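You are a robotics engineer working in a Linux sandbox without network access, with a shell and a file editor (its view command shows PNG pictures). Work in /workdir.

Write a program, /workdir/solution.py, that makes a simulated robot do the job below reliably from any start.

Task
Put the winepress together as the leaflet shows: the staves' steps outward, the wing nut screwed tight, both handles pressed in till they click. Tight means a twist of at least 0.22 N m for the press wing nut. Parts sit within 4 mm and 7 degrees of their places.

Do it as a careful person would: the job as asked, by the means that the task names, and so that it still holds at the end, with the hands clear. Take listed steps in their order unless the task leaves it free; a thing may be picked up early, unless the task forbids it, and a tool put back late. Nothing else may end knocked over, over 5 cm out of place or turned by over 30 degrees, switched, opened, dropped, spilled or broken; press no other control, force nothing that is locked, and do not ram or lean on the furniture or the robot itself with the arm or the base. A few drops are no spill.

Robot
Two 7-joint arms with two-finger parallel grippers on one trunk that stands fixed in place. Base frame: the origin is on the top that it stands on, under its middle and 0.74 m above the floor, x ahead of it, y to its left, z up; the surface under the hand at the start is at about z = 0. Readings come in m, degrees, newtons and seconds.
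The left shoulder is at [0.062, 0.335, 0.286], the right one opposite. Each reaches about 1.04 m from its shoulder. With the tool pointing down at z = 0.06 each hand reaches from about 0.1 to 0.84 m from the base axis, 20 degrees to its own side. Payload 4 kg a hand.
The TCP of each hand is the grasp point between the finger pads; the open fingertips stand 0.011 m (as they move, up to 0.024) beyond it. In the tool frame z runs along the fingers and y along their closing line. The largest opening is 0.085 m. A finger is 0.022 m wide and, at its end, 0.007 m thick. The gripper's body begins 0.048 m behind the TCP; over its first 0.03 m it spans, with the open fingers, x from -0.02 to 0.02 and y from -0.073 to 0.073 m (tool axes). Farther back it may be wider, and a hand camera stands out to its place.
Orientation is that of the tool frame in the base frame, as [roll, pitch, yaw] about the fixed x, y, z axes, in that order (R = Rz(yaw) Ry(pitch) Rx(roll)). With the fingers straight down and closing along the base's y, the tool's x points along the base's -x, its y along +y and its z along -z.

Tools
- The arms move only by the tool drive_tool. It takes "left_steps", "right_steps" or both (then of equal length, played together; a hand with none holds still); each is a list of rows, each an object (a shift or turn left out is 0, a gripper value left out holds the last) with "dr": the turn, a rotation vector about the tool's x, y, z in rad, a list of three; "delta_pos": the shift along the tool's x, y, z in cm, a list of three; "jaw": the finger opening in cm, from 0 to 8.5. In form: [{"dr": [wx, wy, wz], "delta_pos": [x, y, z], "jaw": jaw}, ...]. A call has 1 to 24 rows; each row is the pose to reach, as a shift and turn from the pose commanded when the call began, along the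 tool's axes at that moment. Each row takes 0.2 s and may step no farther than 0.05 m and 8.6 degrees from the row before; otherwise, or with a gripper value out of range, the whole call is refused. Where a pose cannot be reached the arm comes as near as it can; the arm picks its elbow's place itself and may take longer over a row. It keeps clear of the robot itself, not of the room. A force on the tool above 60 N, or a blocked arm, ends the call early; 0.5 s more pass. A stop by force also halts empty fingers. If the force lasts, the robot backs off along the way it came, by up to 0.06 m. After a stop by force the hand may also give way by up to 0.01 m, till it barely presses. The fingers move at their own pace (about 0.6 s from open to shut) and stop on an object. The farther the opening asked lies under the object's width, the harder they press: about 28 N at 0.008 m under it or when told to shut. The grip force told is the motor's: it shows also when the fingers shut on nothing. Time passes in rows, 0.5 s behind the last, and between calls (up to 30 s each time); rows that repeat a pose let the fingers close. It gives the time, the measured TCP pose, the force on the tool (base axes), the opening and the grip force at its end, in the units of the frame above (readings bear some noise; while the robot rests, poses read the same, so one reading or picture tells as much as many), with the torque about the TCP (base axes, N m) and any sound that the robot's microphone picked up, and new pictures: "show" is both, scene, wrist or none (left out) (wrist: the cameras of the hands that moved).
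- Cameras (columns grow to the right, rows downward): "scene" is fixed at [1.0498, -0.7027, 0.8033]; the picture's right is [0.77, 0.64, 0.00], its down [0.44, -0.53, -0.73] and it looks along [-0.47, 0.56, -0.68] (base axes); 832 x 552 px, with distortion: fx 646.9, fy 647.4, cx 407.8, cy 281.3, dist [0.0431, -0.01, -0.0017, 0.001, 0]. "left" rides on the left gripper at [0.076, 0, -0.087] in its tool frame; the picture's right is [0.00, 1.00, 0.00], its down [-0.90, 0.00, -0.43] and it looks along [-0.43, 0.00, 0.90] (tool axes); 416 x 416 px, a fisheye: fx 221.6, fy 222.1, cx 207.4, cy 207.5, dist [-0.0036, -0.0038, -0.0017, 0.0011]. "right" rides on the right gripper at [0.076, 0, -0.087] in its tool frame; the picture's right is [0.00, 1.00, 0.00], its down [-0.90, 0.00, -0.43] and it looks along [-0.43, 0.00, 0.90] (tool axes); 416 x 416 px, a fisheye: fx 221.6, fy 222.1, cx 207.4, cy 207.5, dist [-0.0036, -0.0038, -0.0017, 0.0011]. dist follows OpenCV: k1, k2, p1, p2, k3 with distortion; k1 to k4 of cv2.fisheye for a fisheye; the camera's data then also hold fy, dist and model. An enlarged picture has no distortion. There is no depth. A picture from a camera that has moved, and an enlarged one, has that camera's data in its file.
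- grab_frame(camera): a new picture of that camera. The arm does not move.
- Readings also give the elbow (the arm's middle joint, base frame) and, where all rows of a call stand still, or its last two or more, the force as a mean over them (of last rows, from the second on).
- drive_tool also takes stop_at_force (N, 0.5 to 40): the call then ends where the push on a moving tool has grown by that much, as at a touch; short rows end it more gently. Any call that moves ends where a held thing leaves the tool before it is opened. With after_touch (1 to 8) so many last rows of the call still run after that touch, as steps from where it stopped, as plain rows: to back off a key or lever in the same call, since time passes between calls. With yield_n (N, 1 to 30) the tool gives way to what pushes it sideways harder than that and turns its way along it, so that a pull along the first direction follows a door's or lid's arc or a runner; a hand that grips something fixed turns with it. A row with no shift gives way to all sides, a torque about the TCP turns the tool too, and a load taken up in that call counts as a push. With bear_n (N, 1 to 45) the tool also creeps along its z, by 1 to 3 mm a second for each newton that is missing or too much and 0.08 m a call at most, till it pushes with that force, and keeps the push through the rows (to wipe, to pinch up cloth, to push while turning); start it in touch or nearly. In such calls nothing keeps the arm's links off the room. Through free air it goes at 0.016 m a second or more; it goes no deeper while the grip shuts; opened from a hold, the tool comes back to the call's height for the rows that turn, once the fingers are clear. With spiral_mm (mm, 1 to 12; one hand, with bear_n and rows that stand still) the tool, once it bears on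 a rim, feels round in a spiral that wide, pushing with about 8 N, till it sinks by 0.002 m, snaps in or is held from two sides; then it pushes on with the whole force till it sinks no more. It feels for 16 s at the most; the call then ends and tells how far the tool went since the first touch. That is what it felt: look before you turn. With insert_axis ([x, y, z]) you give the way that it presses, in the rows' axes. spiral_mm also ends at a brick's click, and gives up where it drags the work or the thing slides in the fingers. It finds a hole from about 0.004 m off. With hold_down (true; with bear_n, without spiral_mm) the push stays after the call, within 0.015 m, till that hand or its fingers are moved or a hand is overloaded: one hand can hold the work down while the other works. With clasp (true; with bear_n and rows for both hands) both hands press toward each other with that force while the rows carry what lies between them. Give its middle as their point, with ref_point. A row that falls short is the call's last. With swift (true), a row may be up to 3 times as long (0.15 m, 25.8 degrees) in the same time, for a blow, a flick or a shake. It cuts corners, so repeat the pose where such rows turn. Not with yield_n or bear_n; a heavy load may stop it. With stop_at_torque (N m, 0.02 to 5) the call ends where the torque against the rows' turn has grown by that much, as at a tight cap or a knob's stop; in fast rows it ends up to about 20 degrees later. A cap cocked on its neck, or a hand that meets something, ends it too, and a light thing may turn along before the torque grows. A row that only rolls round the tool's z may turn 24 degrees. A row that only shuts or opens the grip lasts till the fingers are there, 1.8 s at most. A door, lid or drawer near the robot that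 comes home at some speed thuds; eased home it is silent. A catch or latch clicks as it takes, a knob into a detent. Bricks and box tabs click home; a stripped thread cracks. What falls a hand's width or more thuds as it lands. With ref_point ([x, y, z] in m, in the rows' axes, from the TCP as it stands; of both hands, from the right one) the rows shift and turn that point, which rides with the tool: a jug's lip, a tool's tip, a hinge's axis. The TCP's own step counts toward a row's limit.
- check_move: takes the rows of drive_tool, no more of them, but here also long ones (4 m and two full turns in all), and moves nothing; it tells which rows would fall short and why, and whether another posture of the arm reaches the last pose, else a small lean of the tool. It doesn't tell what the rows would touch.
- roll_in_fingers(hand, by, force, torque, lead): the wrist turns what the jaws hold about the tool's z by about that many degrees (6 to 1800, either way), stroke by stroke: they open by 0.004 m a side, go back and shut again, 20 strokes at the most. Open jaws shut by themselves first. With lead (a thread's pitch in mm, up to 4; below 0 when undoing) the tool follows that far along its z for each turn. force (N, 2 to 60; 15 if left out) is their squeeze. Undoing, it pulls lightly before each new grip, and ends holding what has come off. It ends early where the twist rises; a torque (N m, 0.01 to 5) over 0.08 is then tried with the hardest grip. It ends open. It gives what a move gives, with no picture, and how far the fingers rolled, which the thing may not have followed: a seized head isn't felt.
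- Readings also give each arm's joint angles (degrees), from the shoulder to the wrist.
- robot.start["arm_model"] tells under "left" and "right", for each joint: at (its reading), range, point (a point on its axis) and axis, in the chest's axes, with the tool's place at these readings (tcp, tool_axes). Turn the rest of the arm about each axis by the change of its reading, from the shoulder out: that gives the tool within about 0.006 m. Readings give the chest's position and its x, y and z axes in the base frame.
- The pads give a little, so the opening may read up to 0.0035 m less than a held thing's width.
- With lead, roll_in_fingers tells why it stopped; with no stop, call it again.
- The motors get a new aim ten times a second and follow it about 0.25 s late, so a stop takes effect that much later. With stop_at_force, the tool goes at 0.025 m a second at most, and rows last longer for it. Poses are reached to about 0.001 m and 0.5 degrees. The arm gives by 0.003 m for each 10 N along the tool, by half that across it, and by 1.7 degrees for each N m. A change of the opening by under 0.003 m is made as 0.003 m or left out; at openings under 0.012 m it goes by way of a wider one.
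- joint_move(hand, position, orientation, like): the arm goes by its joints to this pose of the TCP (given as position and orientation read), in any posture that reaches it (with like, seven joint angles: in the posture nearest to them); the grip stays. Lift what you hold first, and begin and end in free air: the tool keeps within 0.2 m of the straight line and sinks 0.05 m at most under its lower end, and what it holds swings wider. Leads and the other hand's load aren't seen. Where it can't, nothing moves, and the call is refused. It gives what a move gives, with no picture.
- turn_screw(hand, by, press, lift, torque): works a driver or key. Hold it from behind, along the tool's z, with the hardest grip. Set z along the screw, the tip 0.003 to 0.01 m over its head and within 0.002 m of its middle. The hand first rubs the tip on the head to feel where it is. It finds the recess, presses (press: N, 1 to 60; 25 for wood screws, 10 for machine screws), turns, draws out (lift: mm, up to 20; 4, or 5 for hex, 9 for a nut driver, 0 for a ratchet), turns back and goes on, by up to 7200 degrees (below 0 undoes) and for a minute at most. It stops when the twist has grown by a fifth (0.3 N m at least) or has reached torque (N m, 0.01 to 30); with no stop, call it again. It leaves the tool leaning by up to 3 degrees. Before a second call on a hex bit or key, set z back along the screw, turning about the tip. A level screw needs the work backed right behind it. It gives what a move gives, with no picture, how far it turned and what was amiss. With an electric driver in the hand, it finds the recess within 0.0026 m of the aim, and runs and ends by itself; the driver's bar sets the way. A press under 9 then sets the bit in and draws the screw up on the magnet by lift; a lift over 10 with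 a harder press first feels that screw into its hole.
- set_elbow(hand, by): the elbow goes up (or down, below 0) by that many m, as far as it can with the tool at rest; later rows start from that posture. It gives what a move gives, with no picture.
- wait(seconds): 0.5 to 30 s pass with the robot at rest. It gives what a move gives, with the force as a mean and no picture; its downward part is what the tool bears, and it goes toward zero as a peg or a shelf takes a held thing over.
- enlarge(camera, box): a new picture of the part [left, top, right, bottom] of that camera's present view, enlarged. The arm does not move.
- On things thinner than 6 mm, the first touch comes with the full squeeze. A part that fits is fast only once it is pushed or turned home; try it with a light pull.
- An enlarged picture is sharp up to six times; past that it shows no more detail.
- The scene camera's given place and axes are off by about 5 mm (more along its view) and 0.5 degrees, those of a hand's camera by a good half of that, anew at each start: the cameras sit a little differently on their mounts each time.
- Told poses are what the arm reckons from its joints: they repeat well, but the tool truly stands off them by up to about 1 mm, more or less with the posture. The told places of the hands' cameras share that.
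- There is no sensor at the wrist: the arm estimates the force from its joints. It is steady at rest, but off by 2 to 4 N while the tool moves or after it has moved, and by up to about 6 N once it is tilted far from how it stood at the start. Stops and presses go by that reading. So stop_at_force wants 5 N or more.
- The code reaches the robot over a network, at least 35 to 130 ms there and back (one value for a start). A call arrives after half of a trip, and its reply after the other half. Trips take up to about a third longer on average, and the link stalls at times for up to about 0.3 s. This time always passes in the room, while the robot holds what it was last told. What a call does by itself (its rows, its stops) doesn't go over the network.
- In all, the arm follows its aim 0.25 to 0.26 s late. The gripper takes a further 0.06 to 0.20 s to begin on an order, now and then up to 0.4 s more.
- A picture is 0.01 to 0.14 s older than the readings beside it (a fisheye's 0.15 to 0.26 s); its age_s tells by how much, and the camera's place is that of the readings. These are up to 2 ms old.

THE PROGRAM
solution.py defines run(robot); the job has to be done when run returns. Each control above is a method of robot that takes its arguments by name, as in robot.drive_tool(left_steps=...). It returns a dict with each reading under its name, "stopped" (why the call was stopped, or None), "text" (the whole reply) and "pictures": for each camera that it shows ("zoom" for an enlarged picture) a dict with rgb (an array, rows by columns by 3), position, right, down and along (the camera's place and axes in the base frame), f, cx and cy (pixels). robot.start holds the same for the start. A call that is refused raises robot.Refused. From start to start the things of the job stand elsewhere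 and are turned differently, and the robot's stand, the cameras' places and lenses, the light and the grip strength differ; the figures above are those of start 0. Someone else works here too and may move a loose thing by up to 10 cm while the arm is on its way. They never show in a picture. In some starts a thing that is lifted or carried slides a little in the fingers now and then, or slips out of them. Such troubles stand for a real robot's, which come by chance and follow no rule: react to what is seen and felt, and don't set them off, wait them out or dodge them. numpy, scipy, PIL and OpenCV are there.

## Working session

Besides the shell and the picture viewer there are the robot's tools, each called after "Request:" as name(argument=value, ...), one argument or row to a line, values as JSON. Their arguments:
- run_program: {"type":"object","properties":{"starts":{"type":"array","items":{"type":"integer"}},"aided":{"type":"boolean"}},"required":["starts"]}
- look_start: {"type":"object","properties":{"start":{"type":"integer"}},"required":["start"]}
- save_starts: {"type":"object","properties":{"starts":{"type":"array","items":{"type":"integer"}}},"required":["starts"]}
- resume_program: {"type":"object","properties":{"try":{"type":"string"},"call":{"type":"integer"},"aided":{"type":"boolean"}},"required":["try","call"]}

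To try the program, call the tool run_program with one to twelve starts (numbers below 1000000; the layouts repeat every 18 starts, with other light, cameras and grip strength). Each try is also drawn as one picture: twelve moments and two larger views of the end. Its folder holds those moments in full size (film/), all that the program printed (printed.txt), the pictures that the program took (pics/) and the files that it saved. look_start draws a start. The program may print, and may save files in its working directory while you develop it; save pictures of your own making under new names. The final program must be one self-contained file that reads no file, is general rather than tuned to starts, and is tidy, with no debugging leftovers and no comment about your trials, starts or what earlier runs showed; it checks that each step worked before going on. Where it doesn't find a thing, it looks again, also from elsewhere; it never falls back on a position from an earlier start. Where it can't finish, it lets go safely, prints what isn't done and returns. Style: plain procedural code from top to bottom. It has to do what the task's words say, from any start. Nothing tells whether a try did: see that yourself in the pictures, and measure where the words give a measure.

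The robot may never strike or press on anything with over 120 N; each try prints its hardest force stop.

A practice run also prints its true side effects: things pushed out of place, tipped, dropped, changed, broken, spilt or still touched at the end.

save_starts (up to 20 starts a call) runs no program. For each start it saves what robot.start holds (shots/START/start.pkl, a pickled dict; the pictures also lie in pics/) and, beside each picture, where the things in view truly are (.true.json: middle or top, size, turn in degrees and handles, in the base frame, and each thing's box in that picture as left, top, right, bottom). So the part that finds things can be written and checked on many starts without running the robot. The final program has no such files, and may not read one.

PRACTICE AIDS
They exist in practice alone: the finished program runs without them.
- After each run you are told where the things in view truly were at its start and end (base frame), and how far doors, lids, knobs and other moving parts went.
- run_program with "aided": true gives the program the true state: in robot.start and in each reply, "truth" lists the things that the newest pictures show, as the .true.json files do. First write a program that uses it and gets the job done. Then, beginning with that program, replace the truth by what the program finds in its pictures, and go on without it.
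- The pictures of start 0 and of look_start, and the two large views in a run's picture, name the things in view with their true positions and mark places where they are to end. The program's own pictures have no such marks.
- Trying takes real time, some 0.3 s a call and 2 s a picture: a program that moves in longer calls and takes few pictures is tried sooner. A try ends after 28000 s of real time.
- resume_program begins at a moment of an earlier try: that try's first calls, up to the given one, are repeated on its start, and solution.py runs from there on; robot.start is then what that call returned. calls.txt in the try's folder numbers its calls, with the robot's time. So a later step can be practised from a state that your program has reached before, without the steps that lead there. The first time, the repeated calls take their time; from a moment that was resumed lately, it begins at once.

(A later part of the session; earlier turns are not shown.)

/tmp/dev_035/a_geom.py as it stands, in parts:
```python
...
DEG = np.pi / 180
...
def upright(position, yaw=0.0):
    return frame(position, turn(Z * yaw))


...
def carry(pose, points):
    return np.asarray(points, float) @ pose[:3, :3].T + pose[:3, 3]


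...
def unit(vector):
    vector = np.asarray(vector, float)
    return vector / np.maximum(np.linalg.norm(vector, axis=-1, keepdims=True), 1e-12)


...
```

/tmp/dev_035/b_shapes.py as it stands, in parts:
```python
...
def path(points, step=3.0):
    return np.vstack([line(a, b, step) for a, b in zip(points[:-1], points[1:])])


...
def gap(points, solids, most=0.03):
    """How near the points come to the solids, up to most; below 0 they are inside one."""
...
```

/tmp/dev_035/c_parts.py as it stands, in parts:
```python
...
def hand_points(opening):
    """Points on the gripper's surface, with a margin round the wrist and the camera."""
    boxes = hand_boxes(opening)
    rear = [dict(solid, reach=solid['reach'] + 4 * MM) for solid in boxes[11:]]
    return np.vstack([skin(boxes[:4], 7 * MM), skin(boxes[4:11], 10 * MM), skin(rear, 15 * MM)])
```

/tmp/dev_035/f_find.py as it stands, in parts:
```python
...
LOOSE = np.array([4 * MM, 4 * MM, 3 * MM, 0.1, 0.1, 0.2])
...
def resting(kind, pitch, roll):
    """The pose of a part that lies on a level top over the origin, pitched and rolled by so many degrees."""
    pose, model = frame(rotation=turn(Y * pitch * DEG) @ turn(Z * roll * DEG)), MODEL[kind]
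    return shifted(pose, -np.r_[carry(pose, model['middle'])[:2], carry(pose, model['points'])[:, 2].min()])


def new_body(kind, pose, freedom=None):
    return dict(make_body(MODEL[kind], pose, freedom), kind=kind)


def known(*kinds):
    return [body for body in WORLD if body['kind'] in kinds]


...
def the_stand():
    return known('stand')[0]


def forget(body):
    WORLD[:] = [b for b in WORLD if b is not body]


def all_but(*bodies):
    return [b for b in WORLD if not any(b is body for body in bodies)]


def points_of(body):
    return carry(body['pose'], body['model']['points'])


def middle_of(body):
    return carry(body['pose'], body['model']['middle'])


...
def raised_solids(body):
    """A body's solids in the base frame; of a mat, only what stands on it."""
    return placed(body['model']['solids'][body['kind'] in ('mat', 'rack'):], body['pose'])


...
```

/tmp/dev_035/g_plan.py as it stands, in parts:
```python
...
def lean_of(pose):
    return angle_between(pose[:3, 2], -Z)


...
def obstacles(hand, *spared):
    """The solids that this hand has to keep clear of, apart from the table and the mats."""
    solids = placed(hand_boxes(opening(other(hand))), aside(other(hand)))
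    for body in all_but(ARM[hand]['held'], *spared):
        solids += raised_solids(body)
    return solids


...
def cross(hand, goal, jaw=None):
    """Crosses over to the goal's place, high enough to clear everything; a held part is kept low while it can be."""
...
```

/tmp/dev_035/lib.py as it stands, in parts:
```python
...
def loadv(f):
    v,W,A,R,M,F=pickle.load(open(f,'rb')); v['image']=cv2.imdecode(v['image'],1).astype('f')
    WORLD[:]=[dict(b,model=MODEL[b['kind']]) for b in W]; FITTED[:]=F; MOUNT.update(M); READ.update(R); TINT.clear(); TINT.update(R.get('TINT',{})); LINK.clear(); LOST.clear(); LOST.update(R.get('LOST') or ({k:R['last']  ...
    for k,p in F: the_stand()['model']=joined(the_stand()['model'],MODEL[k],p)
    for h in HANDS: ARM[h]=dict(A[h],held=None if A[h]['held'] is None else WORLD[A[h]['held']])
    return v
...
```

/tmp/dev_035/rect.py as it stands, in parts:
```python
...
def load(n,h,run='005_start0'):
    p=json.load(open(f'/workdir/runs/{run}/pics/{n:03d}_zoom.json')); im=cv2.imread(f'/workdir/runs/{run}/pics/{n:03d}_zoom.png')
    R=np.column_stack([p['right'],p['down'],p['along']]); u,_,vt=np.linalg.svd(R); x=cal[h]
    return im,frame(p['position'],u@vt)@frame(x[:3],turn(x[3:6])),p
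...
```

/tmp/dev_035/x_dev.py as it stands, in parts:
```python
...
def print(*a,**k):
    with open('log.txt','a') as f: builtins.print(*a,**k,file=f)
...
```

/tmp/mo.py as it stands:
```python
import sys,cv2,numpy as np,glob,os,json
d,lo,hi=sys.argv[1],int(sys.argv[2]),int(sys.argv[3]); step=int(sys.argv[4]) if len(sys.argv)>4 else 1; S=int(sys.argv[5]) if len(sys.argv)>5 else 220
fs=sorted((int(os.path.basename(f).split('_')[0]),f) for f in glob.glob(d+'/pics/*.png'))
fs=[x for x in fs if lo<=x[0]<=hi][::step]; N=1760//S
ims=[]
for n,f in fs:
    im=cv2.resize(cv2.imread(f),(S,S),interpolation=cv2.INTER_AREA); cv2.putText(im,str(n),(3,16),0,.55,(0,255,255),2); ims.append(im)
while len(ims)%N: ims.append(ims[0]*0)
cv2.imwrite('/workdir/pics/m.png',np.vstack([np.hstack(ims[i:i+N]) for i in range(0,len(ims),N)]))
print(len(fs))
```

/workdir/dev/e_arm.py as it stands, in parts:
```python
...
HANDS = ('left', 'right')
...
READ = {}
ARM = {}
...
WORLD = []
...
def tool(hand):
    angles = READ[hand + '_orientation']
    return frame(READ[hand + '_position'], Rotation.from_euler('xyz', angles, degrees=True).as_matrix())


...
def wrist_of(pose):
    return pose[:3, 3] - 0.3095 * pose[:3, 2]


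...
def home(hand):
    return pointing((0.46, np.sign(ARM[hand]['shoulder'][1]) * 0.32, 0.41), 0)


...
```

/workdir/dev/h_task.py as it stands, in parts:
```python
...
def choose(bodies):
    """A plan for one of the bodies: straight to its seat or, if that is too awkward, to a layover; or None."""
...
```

View /workdir/pics/m.png

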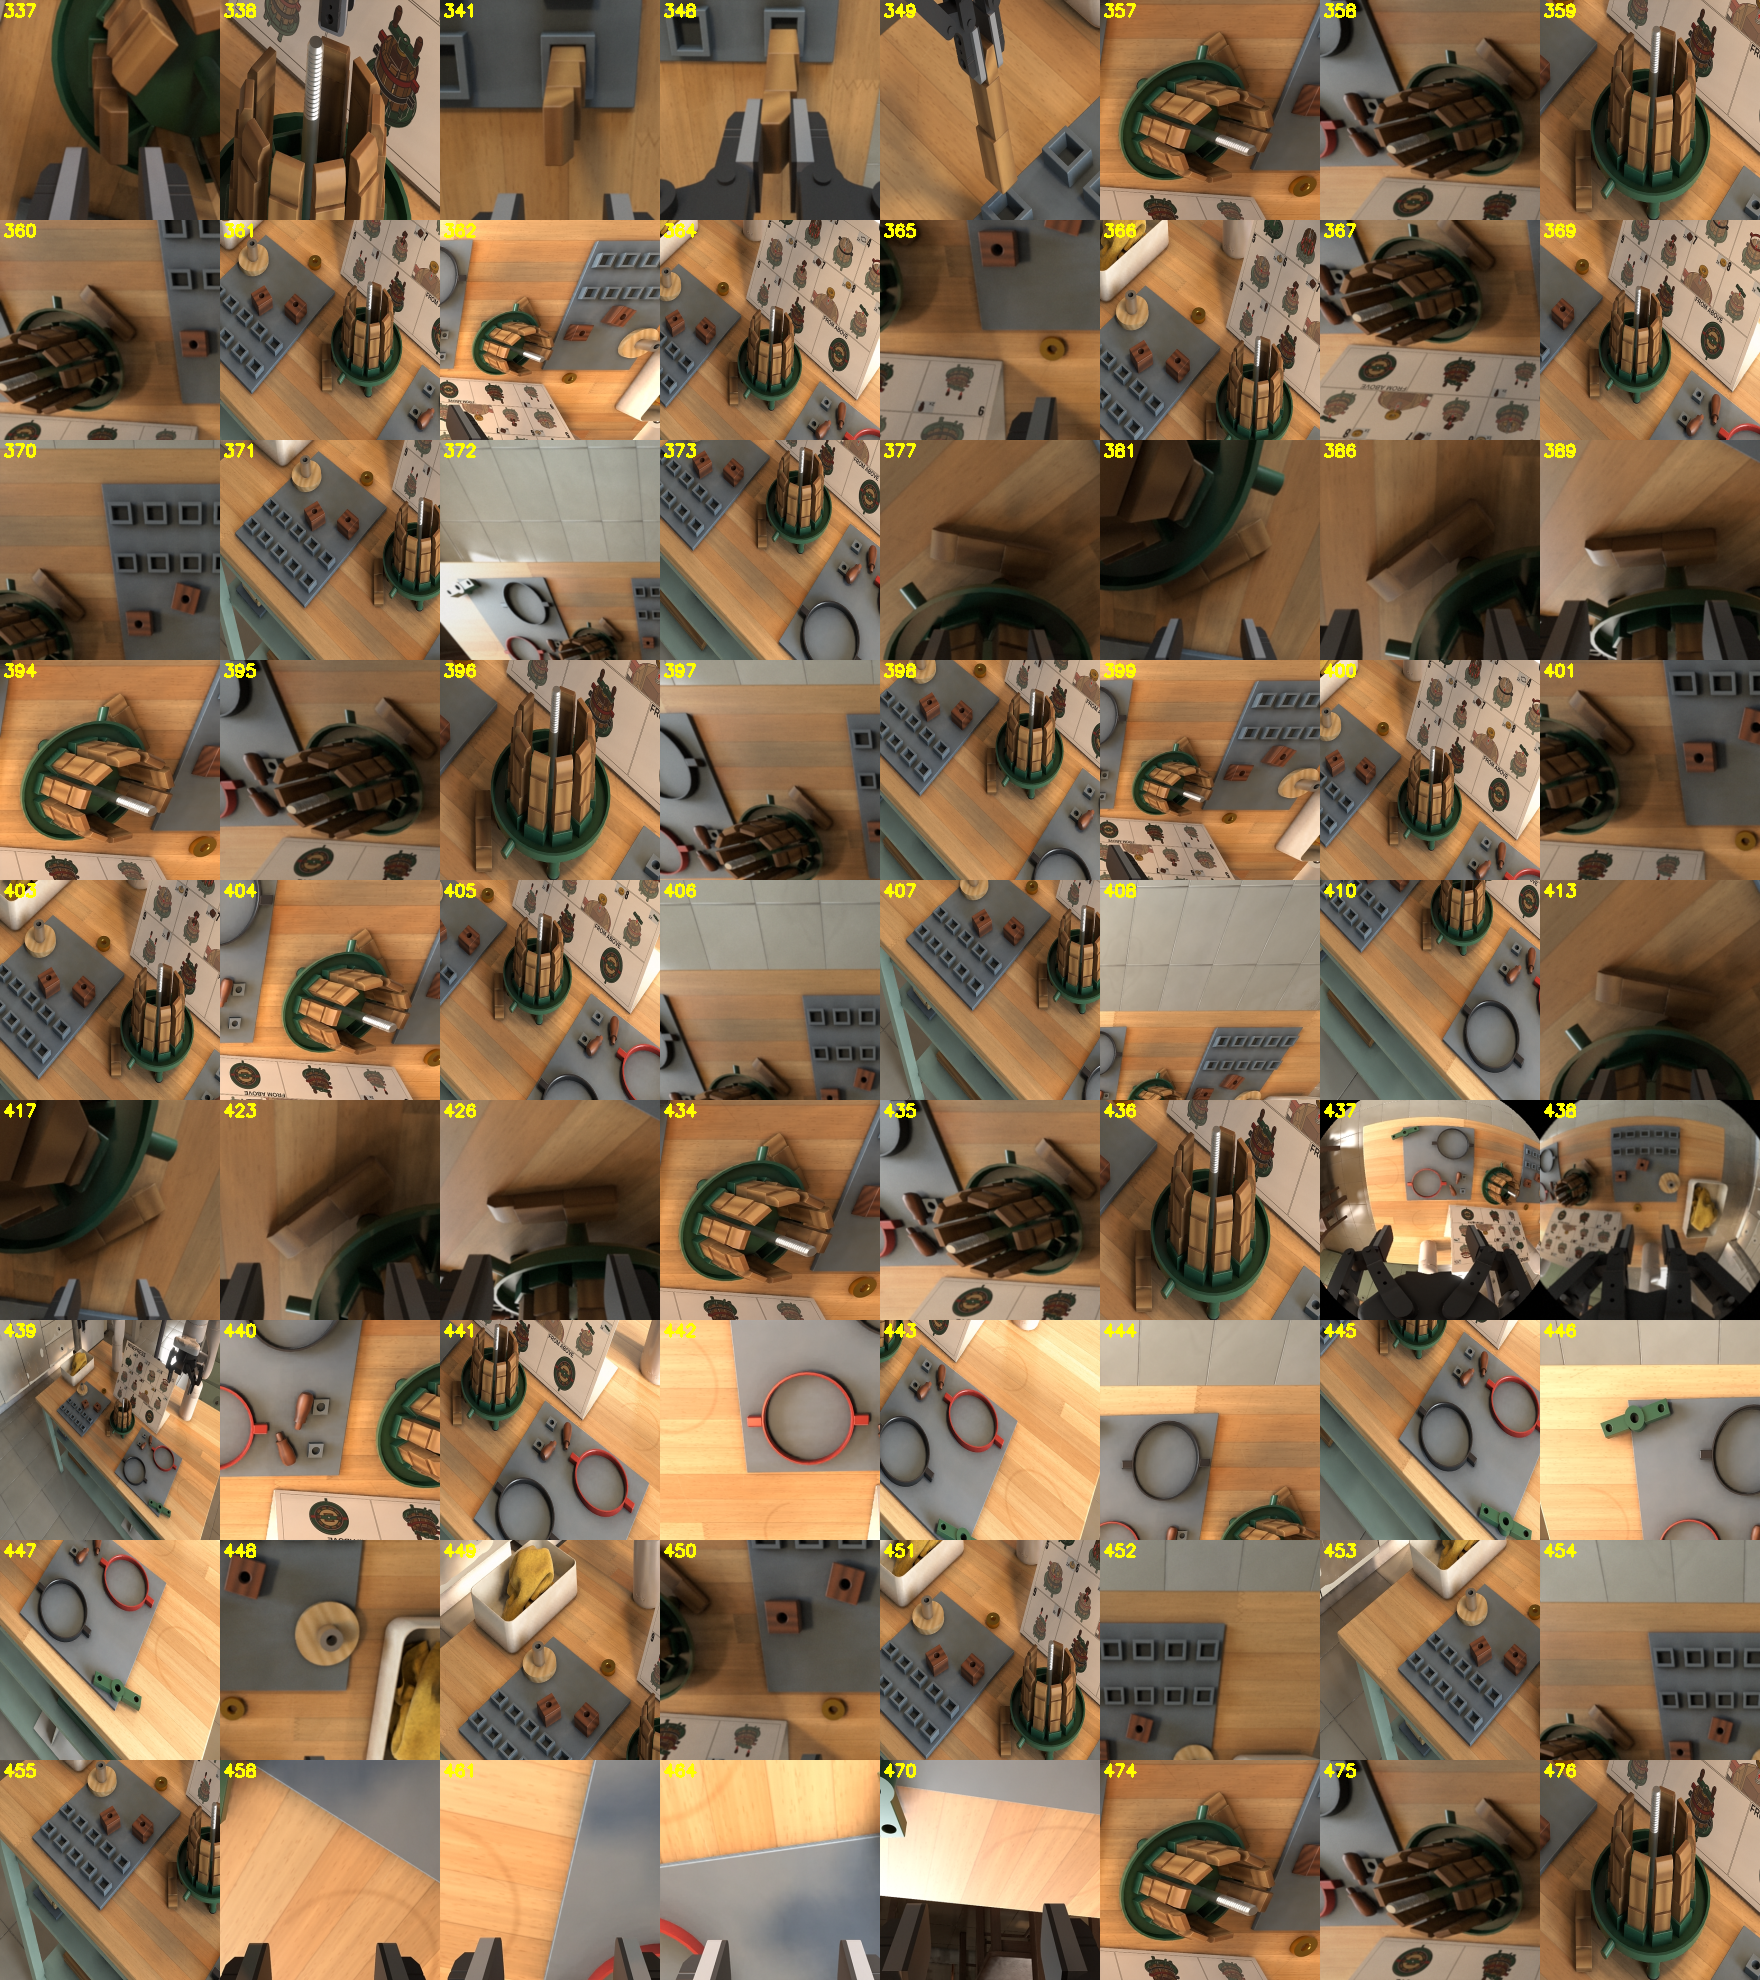

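```bash
cd /workdir/runs; python3 - <<'EOF'
import cv2,numpy as np,glob
fs=sorted(glob.glob('035_start45/film/*.png'))
ims=[cv2.imread(fs[k]) for k in (5,6,7,8,9,10)]
cv2.imwrite('/workdir/pics/m2.png',np.vstack([np.hstack(ims[i:i+2]) for i in (0,2,4)]))
EOF
awk '$3=="s"{printf "%s:%d%s ",$1,$2,substr($4,1,1)}' 035_start45/calls.txt | tr ' ' '\n' | awk 'NR%25==0' | tr '\n' ' '; python3 /tmp/mo.py 035_start45 290 520 1 195
```

```text
25:45e 50:80e 75:112d 100:141d 125:169d 150:197d 175:227d 200:252e 225:279e 250:311e 275:349e 300:411d 325:478d 350:517e 375:554d 400:600d 425:654d 450:731d 475:755d 500:808d 525:865e 550:920e 575:999d 600:1038d 625:1065d 650:1092d 675:1128d 700:1182d 725:1223d 750:1316e 775:1387d 800:1462e 825:1535d 850:1588d 875:1615d 900:1644d 925:1676e 950:1707d 975:1738d 1000:1769e 1025:1813d 1050:1847d 1075:1873e 1100:1902d 1125:1939d 1150:1959e 1175:1996d 1200:2021d 1225:2045e 1250:2081d 1275:2124d 66
```

View /workdir/pics/m2.png

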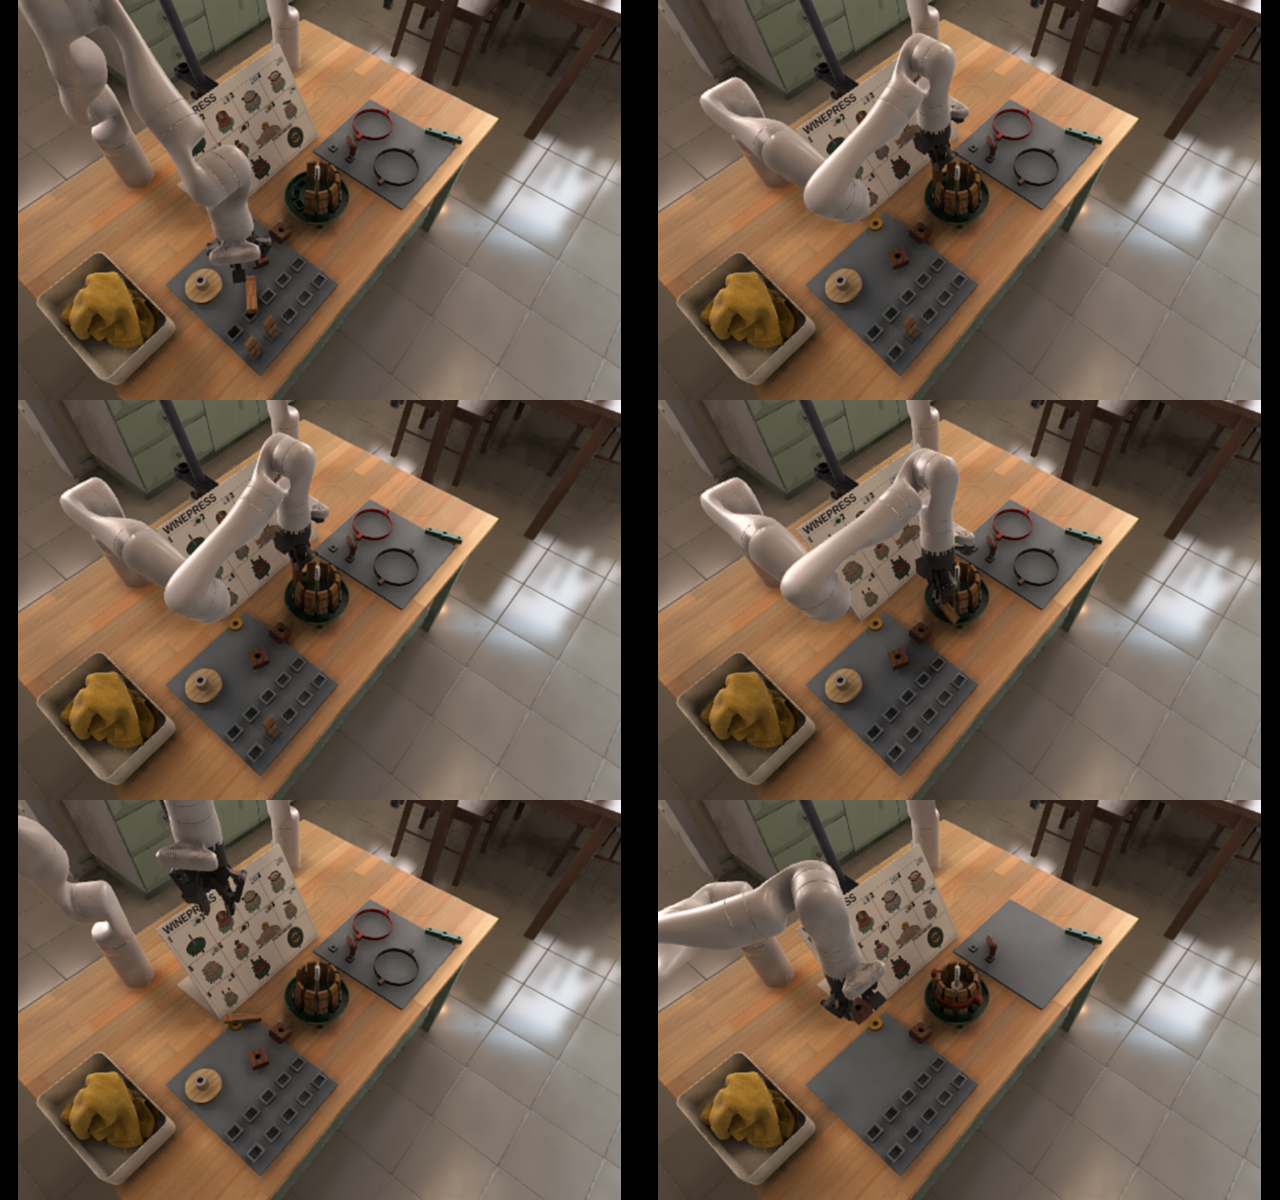

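View /workdir/pics/m.png

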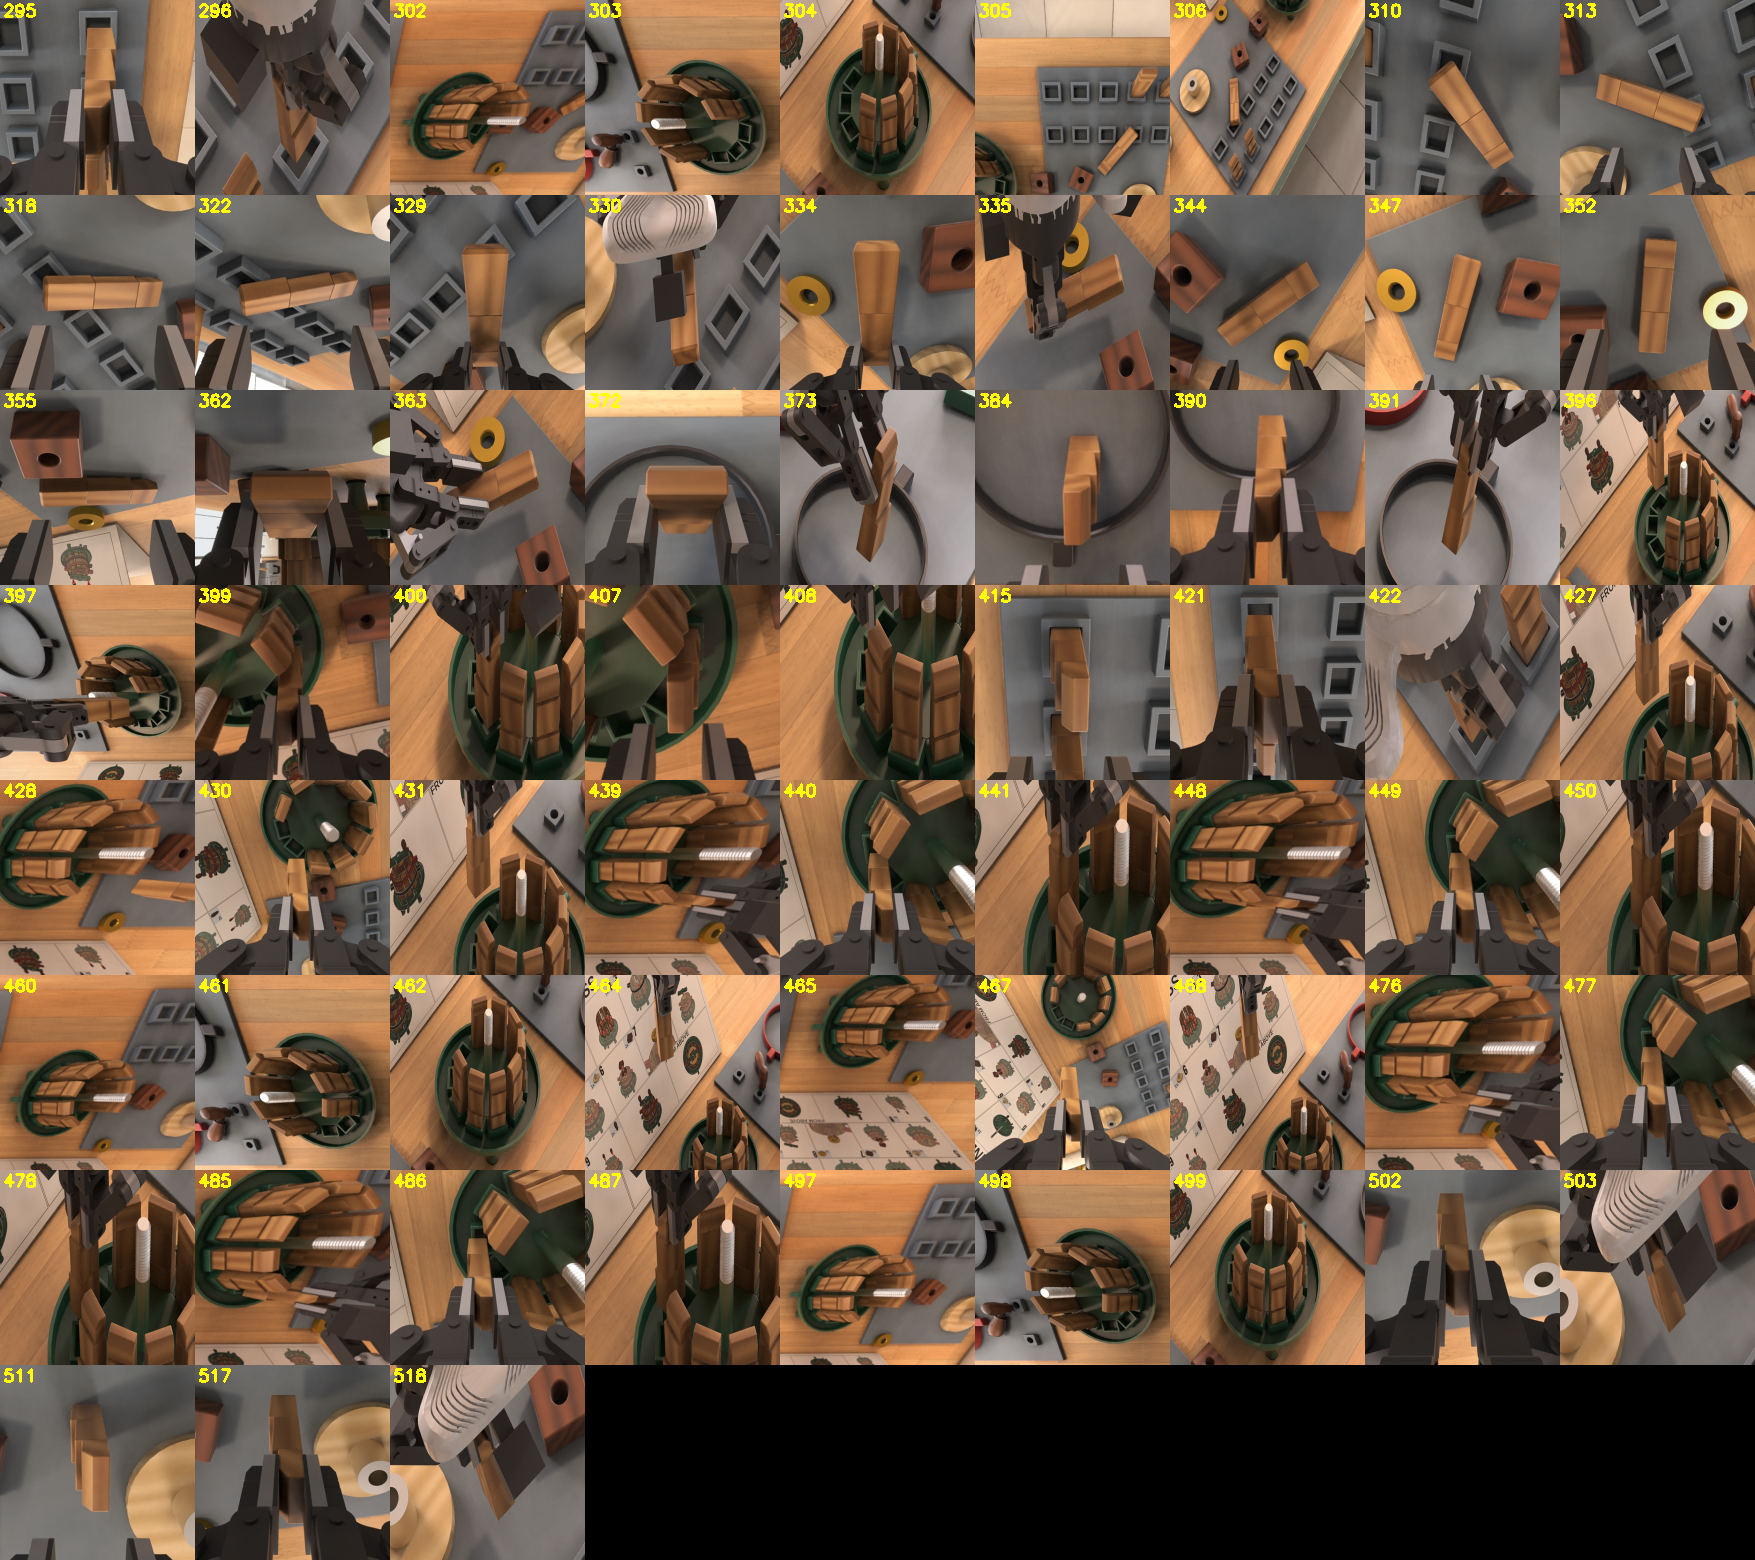

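```bash
cd /workdir/runs; cat > /tmp/t6.py <<'EOF'
exec(open('/workdir/dev/lib.py').read())
import glob
def swivel(hand):
    s,w,e=ARM[hand]['shoulder'],wrist_of(tool(hand)),np.array(READ[hand+'_elbow']); a=unit(w-s)
    up=unit(Z-a[2]*a); r=unit((e-s)-((e-s)@a)*a)
    return np.arctan2(np.cross(up,r)@a,up@r)/DEG*-np.sign(s[1])
for d in sorted(glob.glob('03[0-3]_start*')):
    out={h:[] for h in HANDS}
    for f in sorted(glob.glob(d+'/v*.pkl')):
        v,W,A,R,M,F=pickle.load(open(f,'rb')); READ.update(R); ARM.update(A)
        for h in HANDS: out[h].append((swivel(h),READ[h+'_elbow'][2]*1000,os.path.basename(f)[1:18]))
    if out['left']: print(d,*[f"| {h[0]} {min(x[0] for x in o):.0f} {np.median([x[0] for x in o]):.0f} {max(x[0] for x in o):.0f} zmin {min(x[1] for x in o):.0f} {max(o,key=lambda x:abs(x[0]))[2]}" for h,o in out.items()])
print(pickle.load(open('/workdir/shots/0/start.pkl','rb'))['arm_model']['right']['range'])
EOF
time python3 /tmp/t6.py
```

```text
030_start18 | l -13 0 18 zmin 501 0319_10_watch_sce | r -31 3 26 zmin 486 0707_18_watch_rig
030_start20 | l -8 -1 29 zmin 586 0634_16_see_nut_l | r -22 0 28 zmin 541 0087_1_watch_scen
030_start22 | l -15 -0 23 zmin 507 0658_16_see_nut_l | r -24 -3 23 zmin 490 0340_9_watch_righ
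030_start29 | l -18 -1 29 zmin 517 0644_17_watch_sce | r -47 -3 28 zmin 557 0710_18_watch_sce
030_start30 | l -9 -1 40 zmin 479 0703_18_watch_lef | r -19 1 25 zmin 507 0084_1_watch_scen
030_start32 | l -3 -0 43 zmin 458 0787_17_watch_lef | r -32 1 43 zmin 478 0231_6_watch_righ
030_start33 | l -58 -6 28 zmin 443 0843_18_watch_sce | r -12 2 59 zmin 546 0801_18_study_rig
030_start34 | l -14 0 56 zmin 473 0706_18_watch_sce | r -22 -0 27 zmin 509 0085_1_watch_scen
031_start19 | l -10 -0 53 zmin 435 0861_17_watch_lef | r -18 3 45 zmin 457 1060_17_watch_rig
031_start21 | l -17 -2 34 zmin 494 1165_18_watch_lef | r -39 7 58 zmin 445 0421_9_sight_righ
031_start23 | l -41 1 52 zmin 503 1273_18_sight_lef | r -31 -7 46 zmin 411 0286_6_watch_righ
031_start24 | l -43 -0 30 zmin 487 0670_17_watch_lef | r -47 1 28 zmin 537 0738_18_watch_lef
031_start25 | l -18 -2 29 zmin 503 0729_18_watch_lef | r -4 14 45 zmin 564 0109_2_watch_scen
031_start26 | l -17 -1 53 zmin 496 0699_18_watch_lef | r -15 1 24 zmin 522 0086_1_watch_scen
031_start27 | l -14 0 28 zmin 504 0633_16_see_nut_l | r -18 -1 25 zmin 536 0085_1_watch_scen
031_start28 | l -18 1 12 zmin 537 0488_16_watch_lef | r -18 -1 23 zmin 534 0095_1_seen_seate
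031_start31 | l -17 2 24 zmin 462 0475_16_watch_sce | r -38 -4 24 zmin 522 0596_16_see_nut_r
031_start35 | l -14 -0 32 zmin 521 1419_18_watch_lef | r -22 6 51 zmin 373 0422_8_watch_righ
031_start50 | l -15 -1 27 zmin 462 0662_16_see_nut_l | r -10 1 28 zmin 518 0088_1_watch_righ
031_start51 | l -25 -7 21 zmin 535 0656_12_tile_view | r -21 -2 41 zmin 552 0109_2_watch_scen
032_start0 | l -38 -0 47 zmin 463 0896_17_seen_seat | r -21 7 40 zmin 423 0102_0_watch_righ
032_start1 | l -7 0 30 zmin 526 0444_10_watch_lef | r -12 5 34 zmin 511 0754_12_tile_view
032_start10 | l -4 1 1 zmin 697 0186_3_study_righ | r -10 3 28 zmin 495 0179_3_study_righ
032_start11 | l -4 -4 -1 zmin 608 0425_11_watch_lef | r -14 0 26 zmin 477 0111_1_watch_scen
032_start2 | l -7 -1 41 zmin 501 0896_16_screw_nut | r -21 14 69 zmin 382 0464_9_watch_righ
032_start3 | l -2 -2 -2 zmin 697 0233_4_watch_scen | r -7 8 56 zmin 432 0205_4_watch_righ
032_start4 | l -20 -1 23 zmin 476 0121_1_watch_left | r -24 -1 15 zmin 497 0196_3_watch_righ
032_start5 | l -75 -25 5 zmin 422 0847_18_watch_sce | r -47 -8 22 zmin 461 0727_16_screw_nut
032_start6 | l -33 -0 19 zmin 494 0653_16_watch_lef | r -21 2 42 zmin 406 0262_7_watch_righ
032_start7 | l -9 -2 9 zmin 646 0171_3_study_left | r -3 8 44 zmin 568 0113_2_watch_scen
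032_start8 | l -5 -0 1 zmin 522 0310_5_watch_left | r -15 16 63 zmin 362 0285_5_watch_righ
032_start9 | l -17 -3 13 zmin 537 0517_8_sight_left | r -17 4 46 zmin 415 0391_7_watch_righ
033_start12 | l -1 -1 -1 zmin 698 0050_0_sight_righ | r 0 0 14 zmin 580 0050_0_sight_righ
033_start13 | l 1 1 18 zmin 540 0340_10_watch_sce | r -24 -0 23 zmin 517 0308_9_watch_righ
033_start14 | l -3 -2 25 zmin 509 0811_16_screw_nut | r -29 7 49 zmin 453 0166_2_study_righ
033_start15 | l -7 -1 8 zmin 581 0365_10_sight_lef | r -8 10 42 zmin 468 0338_9_sight_righ
033_start16 | l -24 -1 15 zmin 492 0208_4_seen_seate | r -16 1 27 zmin 500 0085_1_watch_scen
033_start17 | l -12 -0 13 zmin 579 0486_11_study_lef | r -80 -33 26 zmin 412 0199_2_study_righ
033_start18 | l -18 8 39 zmin 507 0496_11_watch_lef | r -16 7 44 zmin 363 0261_5_watch_righ
033_start19 | l -4 -1 22 zmin 504 0782_16_screw_nut | r -17 7 38 zmin 499 0265_7_watch_righ
033_start20 | l -34 -4 28 zmin 490 0837_10_tile_view | r -21 9 39 zmin 500 0830_10_tile_view
033_start21 | l -40 23 70 zmin 401 0323_5_watch_left | r -27 15 56 zmin 488 0420_9_watch_righ
033_start22 | l -6 -1 -0 zmin 697 0143_1_watch_scen | r -17 -0 23 zmin 512 0165_2_watch_righ
033_start23 | l -10 -2 14 zmin 520 0775_10_tile_view | r -22 14 63 zmin 368 0277_7_watch_righ
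[[-175.0, 175.0], [-126.0, 126.0], [-175.0, 175.0], [2.0, 145.0], [-175.0, 175.0], [-117.0, 117.0], [-175.0, 175.0]]
real	0m21.883s
user	0m5.951s
sys	0m1.495s
```

```bash
cd /workdir/runs; python3 /tmp/mo.py 035_start45 925 1130 1 220
```

```text
75
```

View /workdir/pics/m.png

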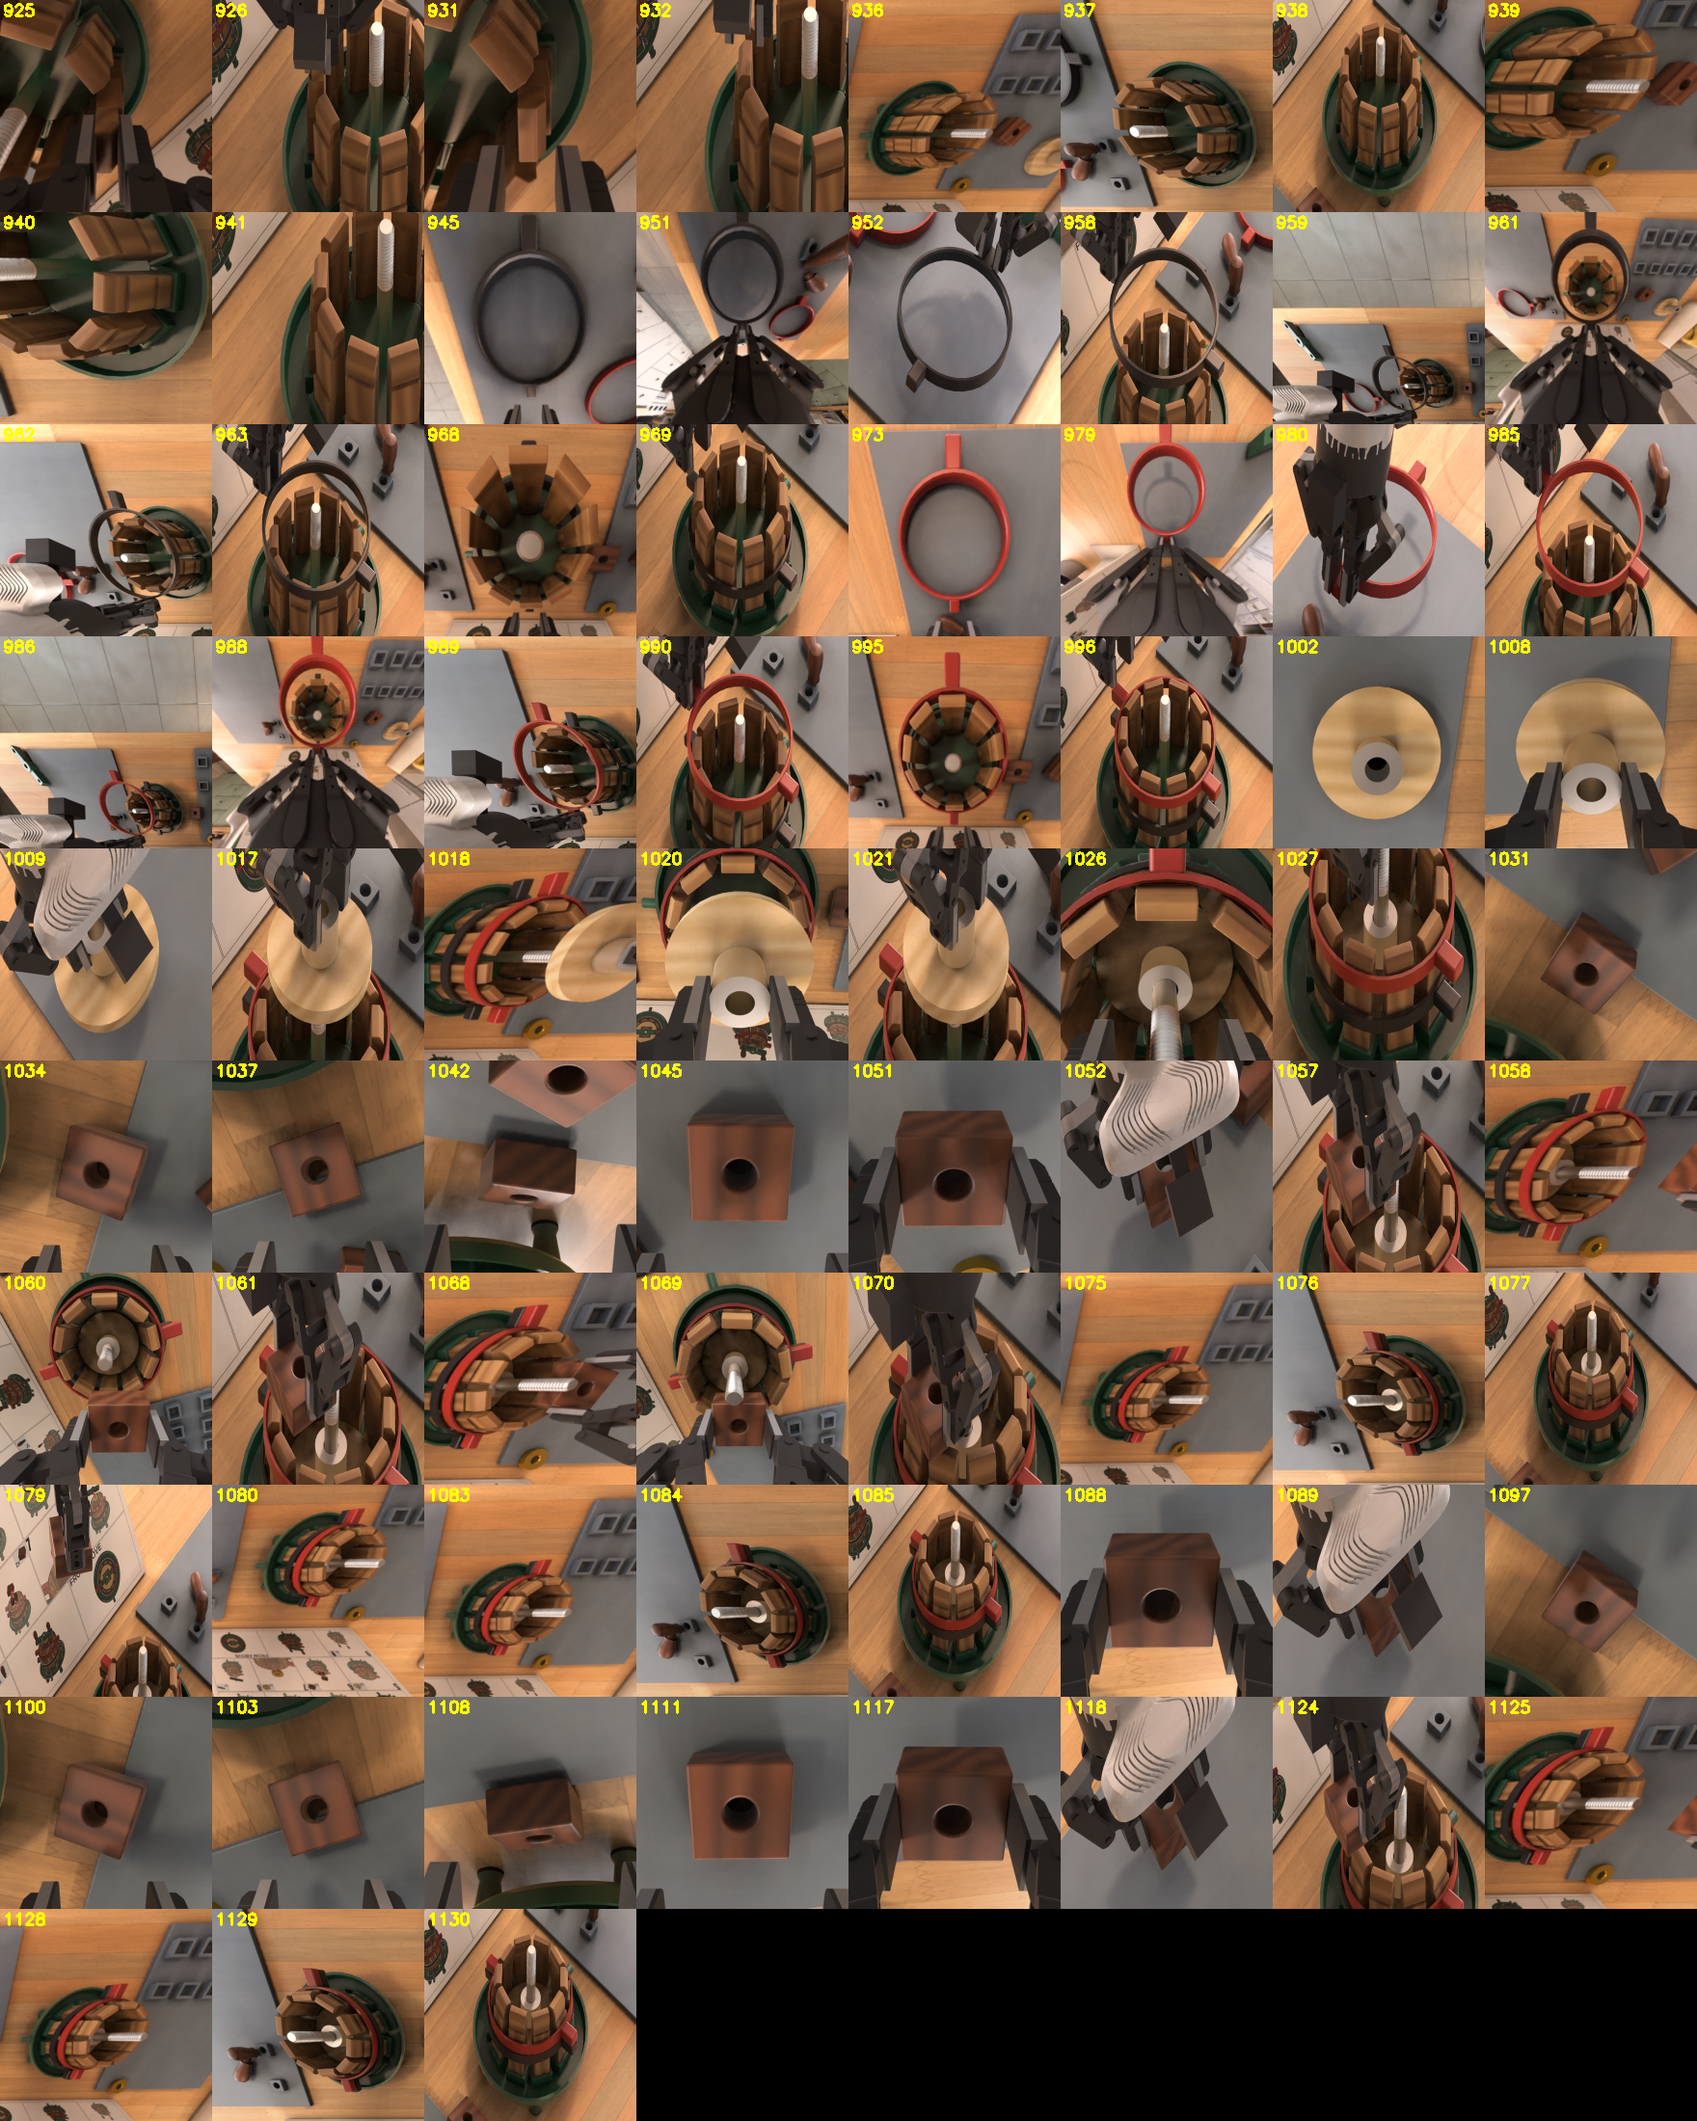

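```bash
cd /workdir/runs; cat 03[0-3]_start*/log.txt | grep -E "^      \[" | sed -E 's/^ *\[[^]]*\] //; s/\[[^]]*\]//g; s/[-0-9.]+//g; s/ [lr]  F  Tz  o / /' | cut -c1-150 | sort | uniq -c | sort -rn | head -30; grep -h -i -E "short|reach|off by|from the pose" 03[0-3]_start*/log.txt | cut -c1-330 | head -12; grep -l set_elbow */solution.py | head -3
```

```text
    170 lower  stopped in row  (right hand): the force on the tool changed by as much as was asked; the commanded pose now lies on the row's line, as far alon
    162 go  stops so far: , the hardest at  N
     39 press_handle  heard: snap
     30 turn_nut  stopped in row  (left hand): the torque grew ; 
     21 push_in  the right tool went since the first touch:  stopped in row  (right hand): it sank and bears again, or is held from two sides; 
     19 go  stopped in row  (right hand): the held thing left the tool; 
     12 turn_nut  stopped in row  (right hand): the torque grew ; 
     12 go  stopped in row  (left hand): the held thing left the tool; 
     11 lower  stopped in row  (left hand): the force on the tool changed by as much as was asked; the commanded pose now lies on the row's line, as far along
     10 push_in  the right tool went since the first touch: 
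      9 go  stops so far: , the hardest at  N stopped in row  (left hand): the force on the tool passed its limit at  N (the readings are from after the stop)
      8 go  heard: thud
      2 push_in  the left tool went since the first touch: 
      1 set_jaw  heard: thud, thud
      1 push_in  the left tool went since the first touch:  stopped in row  (left hand): it sank and bears again, or is held from two sides; 
      1 go  heard: thud stopped in row  (right hand): the held thing left the tool; 
```

```bash
cd /workdir/runs; ls 031_start21 | grep -E "^v.*_9_" | head -3; cat > /tmp/t7.py <<'EOF'
exec(open('/workdir/dev/lib.py').read())
import glob
v=loadv(sorted(glob.glob('031_start21/v*_9_sight*'))[0])
WORLD[:]=all_but(*known('stave'))
for h in HANDS: ARM[h]['aim']=home(h); READ[h+'_position']=home(h)[:3,3]
print(P(the_stand()['pose']))
for yaw in (-139,41):
  b=new_body('stave',upright((.512,-.057,0),yaw*DEG)@resting('stave',90,180),LOOSE); WORLD.append(b)
  print(b['pose'][:3,2],middle_of(b), gap(points_of(b),raised_solids(the_stand())))
  t=time.time(); p=choose([b]); print(time.time()-t)
  if p:
    h=p['hand']; print(h,P(p['start']),'lean',lean_of(p['start'])/DEG,'cost',p['cost'],p['crowding'],p['jaw'],p['width'])
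    cl=carry(p['start'],hand_points(p['jaw'])); print([round(gap(cl+z*Z,obstacles(h,b))*1000,1) for z in (0,.01,.02,.03,.04,.06,.08,.1,.13)])
  forget(b)
EOF
python3 /tmp/t7.py
```

```text
v0421_9_sight_right.pkl
v0427_9_watch_right.pkl
v0428_9_watch_scene.pkl
[433.23   8.43   0.  ] [ 0.    0.   87.27]
[-0.75 -0.66  0.  ] [ 0.51 -0.06  0.01] 0.007999999999999991
15.211207151412964
right [540.92 -31.86  32.01] [162.46  60.74 -21.39] lean 14.999999999999995 cost 18.629418503624258 6.749057336817164 0.03 0.024
[np.float64(-1.4), np.float64(-1.7), np.float64(-1.6), np.float64(-1.4), np.float64(1.9), np.float64(8.7), np.float64(12.7), np.float64(23.6), 30.0]
[0.75 0.66 0.  ] [ 0.51 -0.06  0.01] 0.007999999999999991
15.473965644836426
right [542.04 -30.89  28.01] [162.46  60.74 -21.39] lean 14.999999999999995 cost 17.88351125865261 7.062248811619494 0.03 0.024
[np.float64(-1.4), np.float64(-1.4), np.float64(-1.8), np.float64(-1.6), np.float64(-0.7), np.float64(9.8), np.float64(12.6), np.float64(21.5), 30.0]
```

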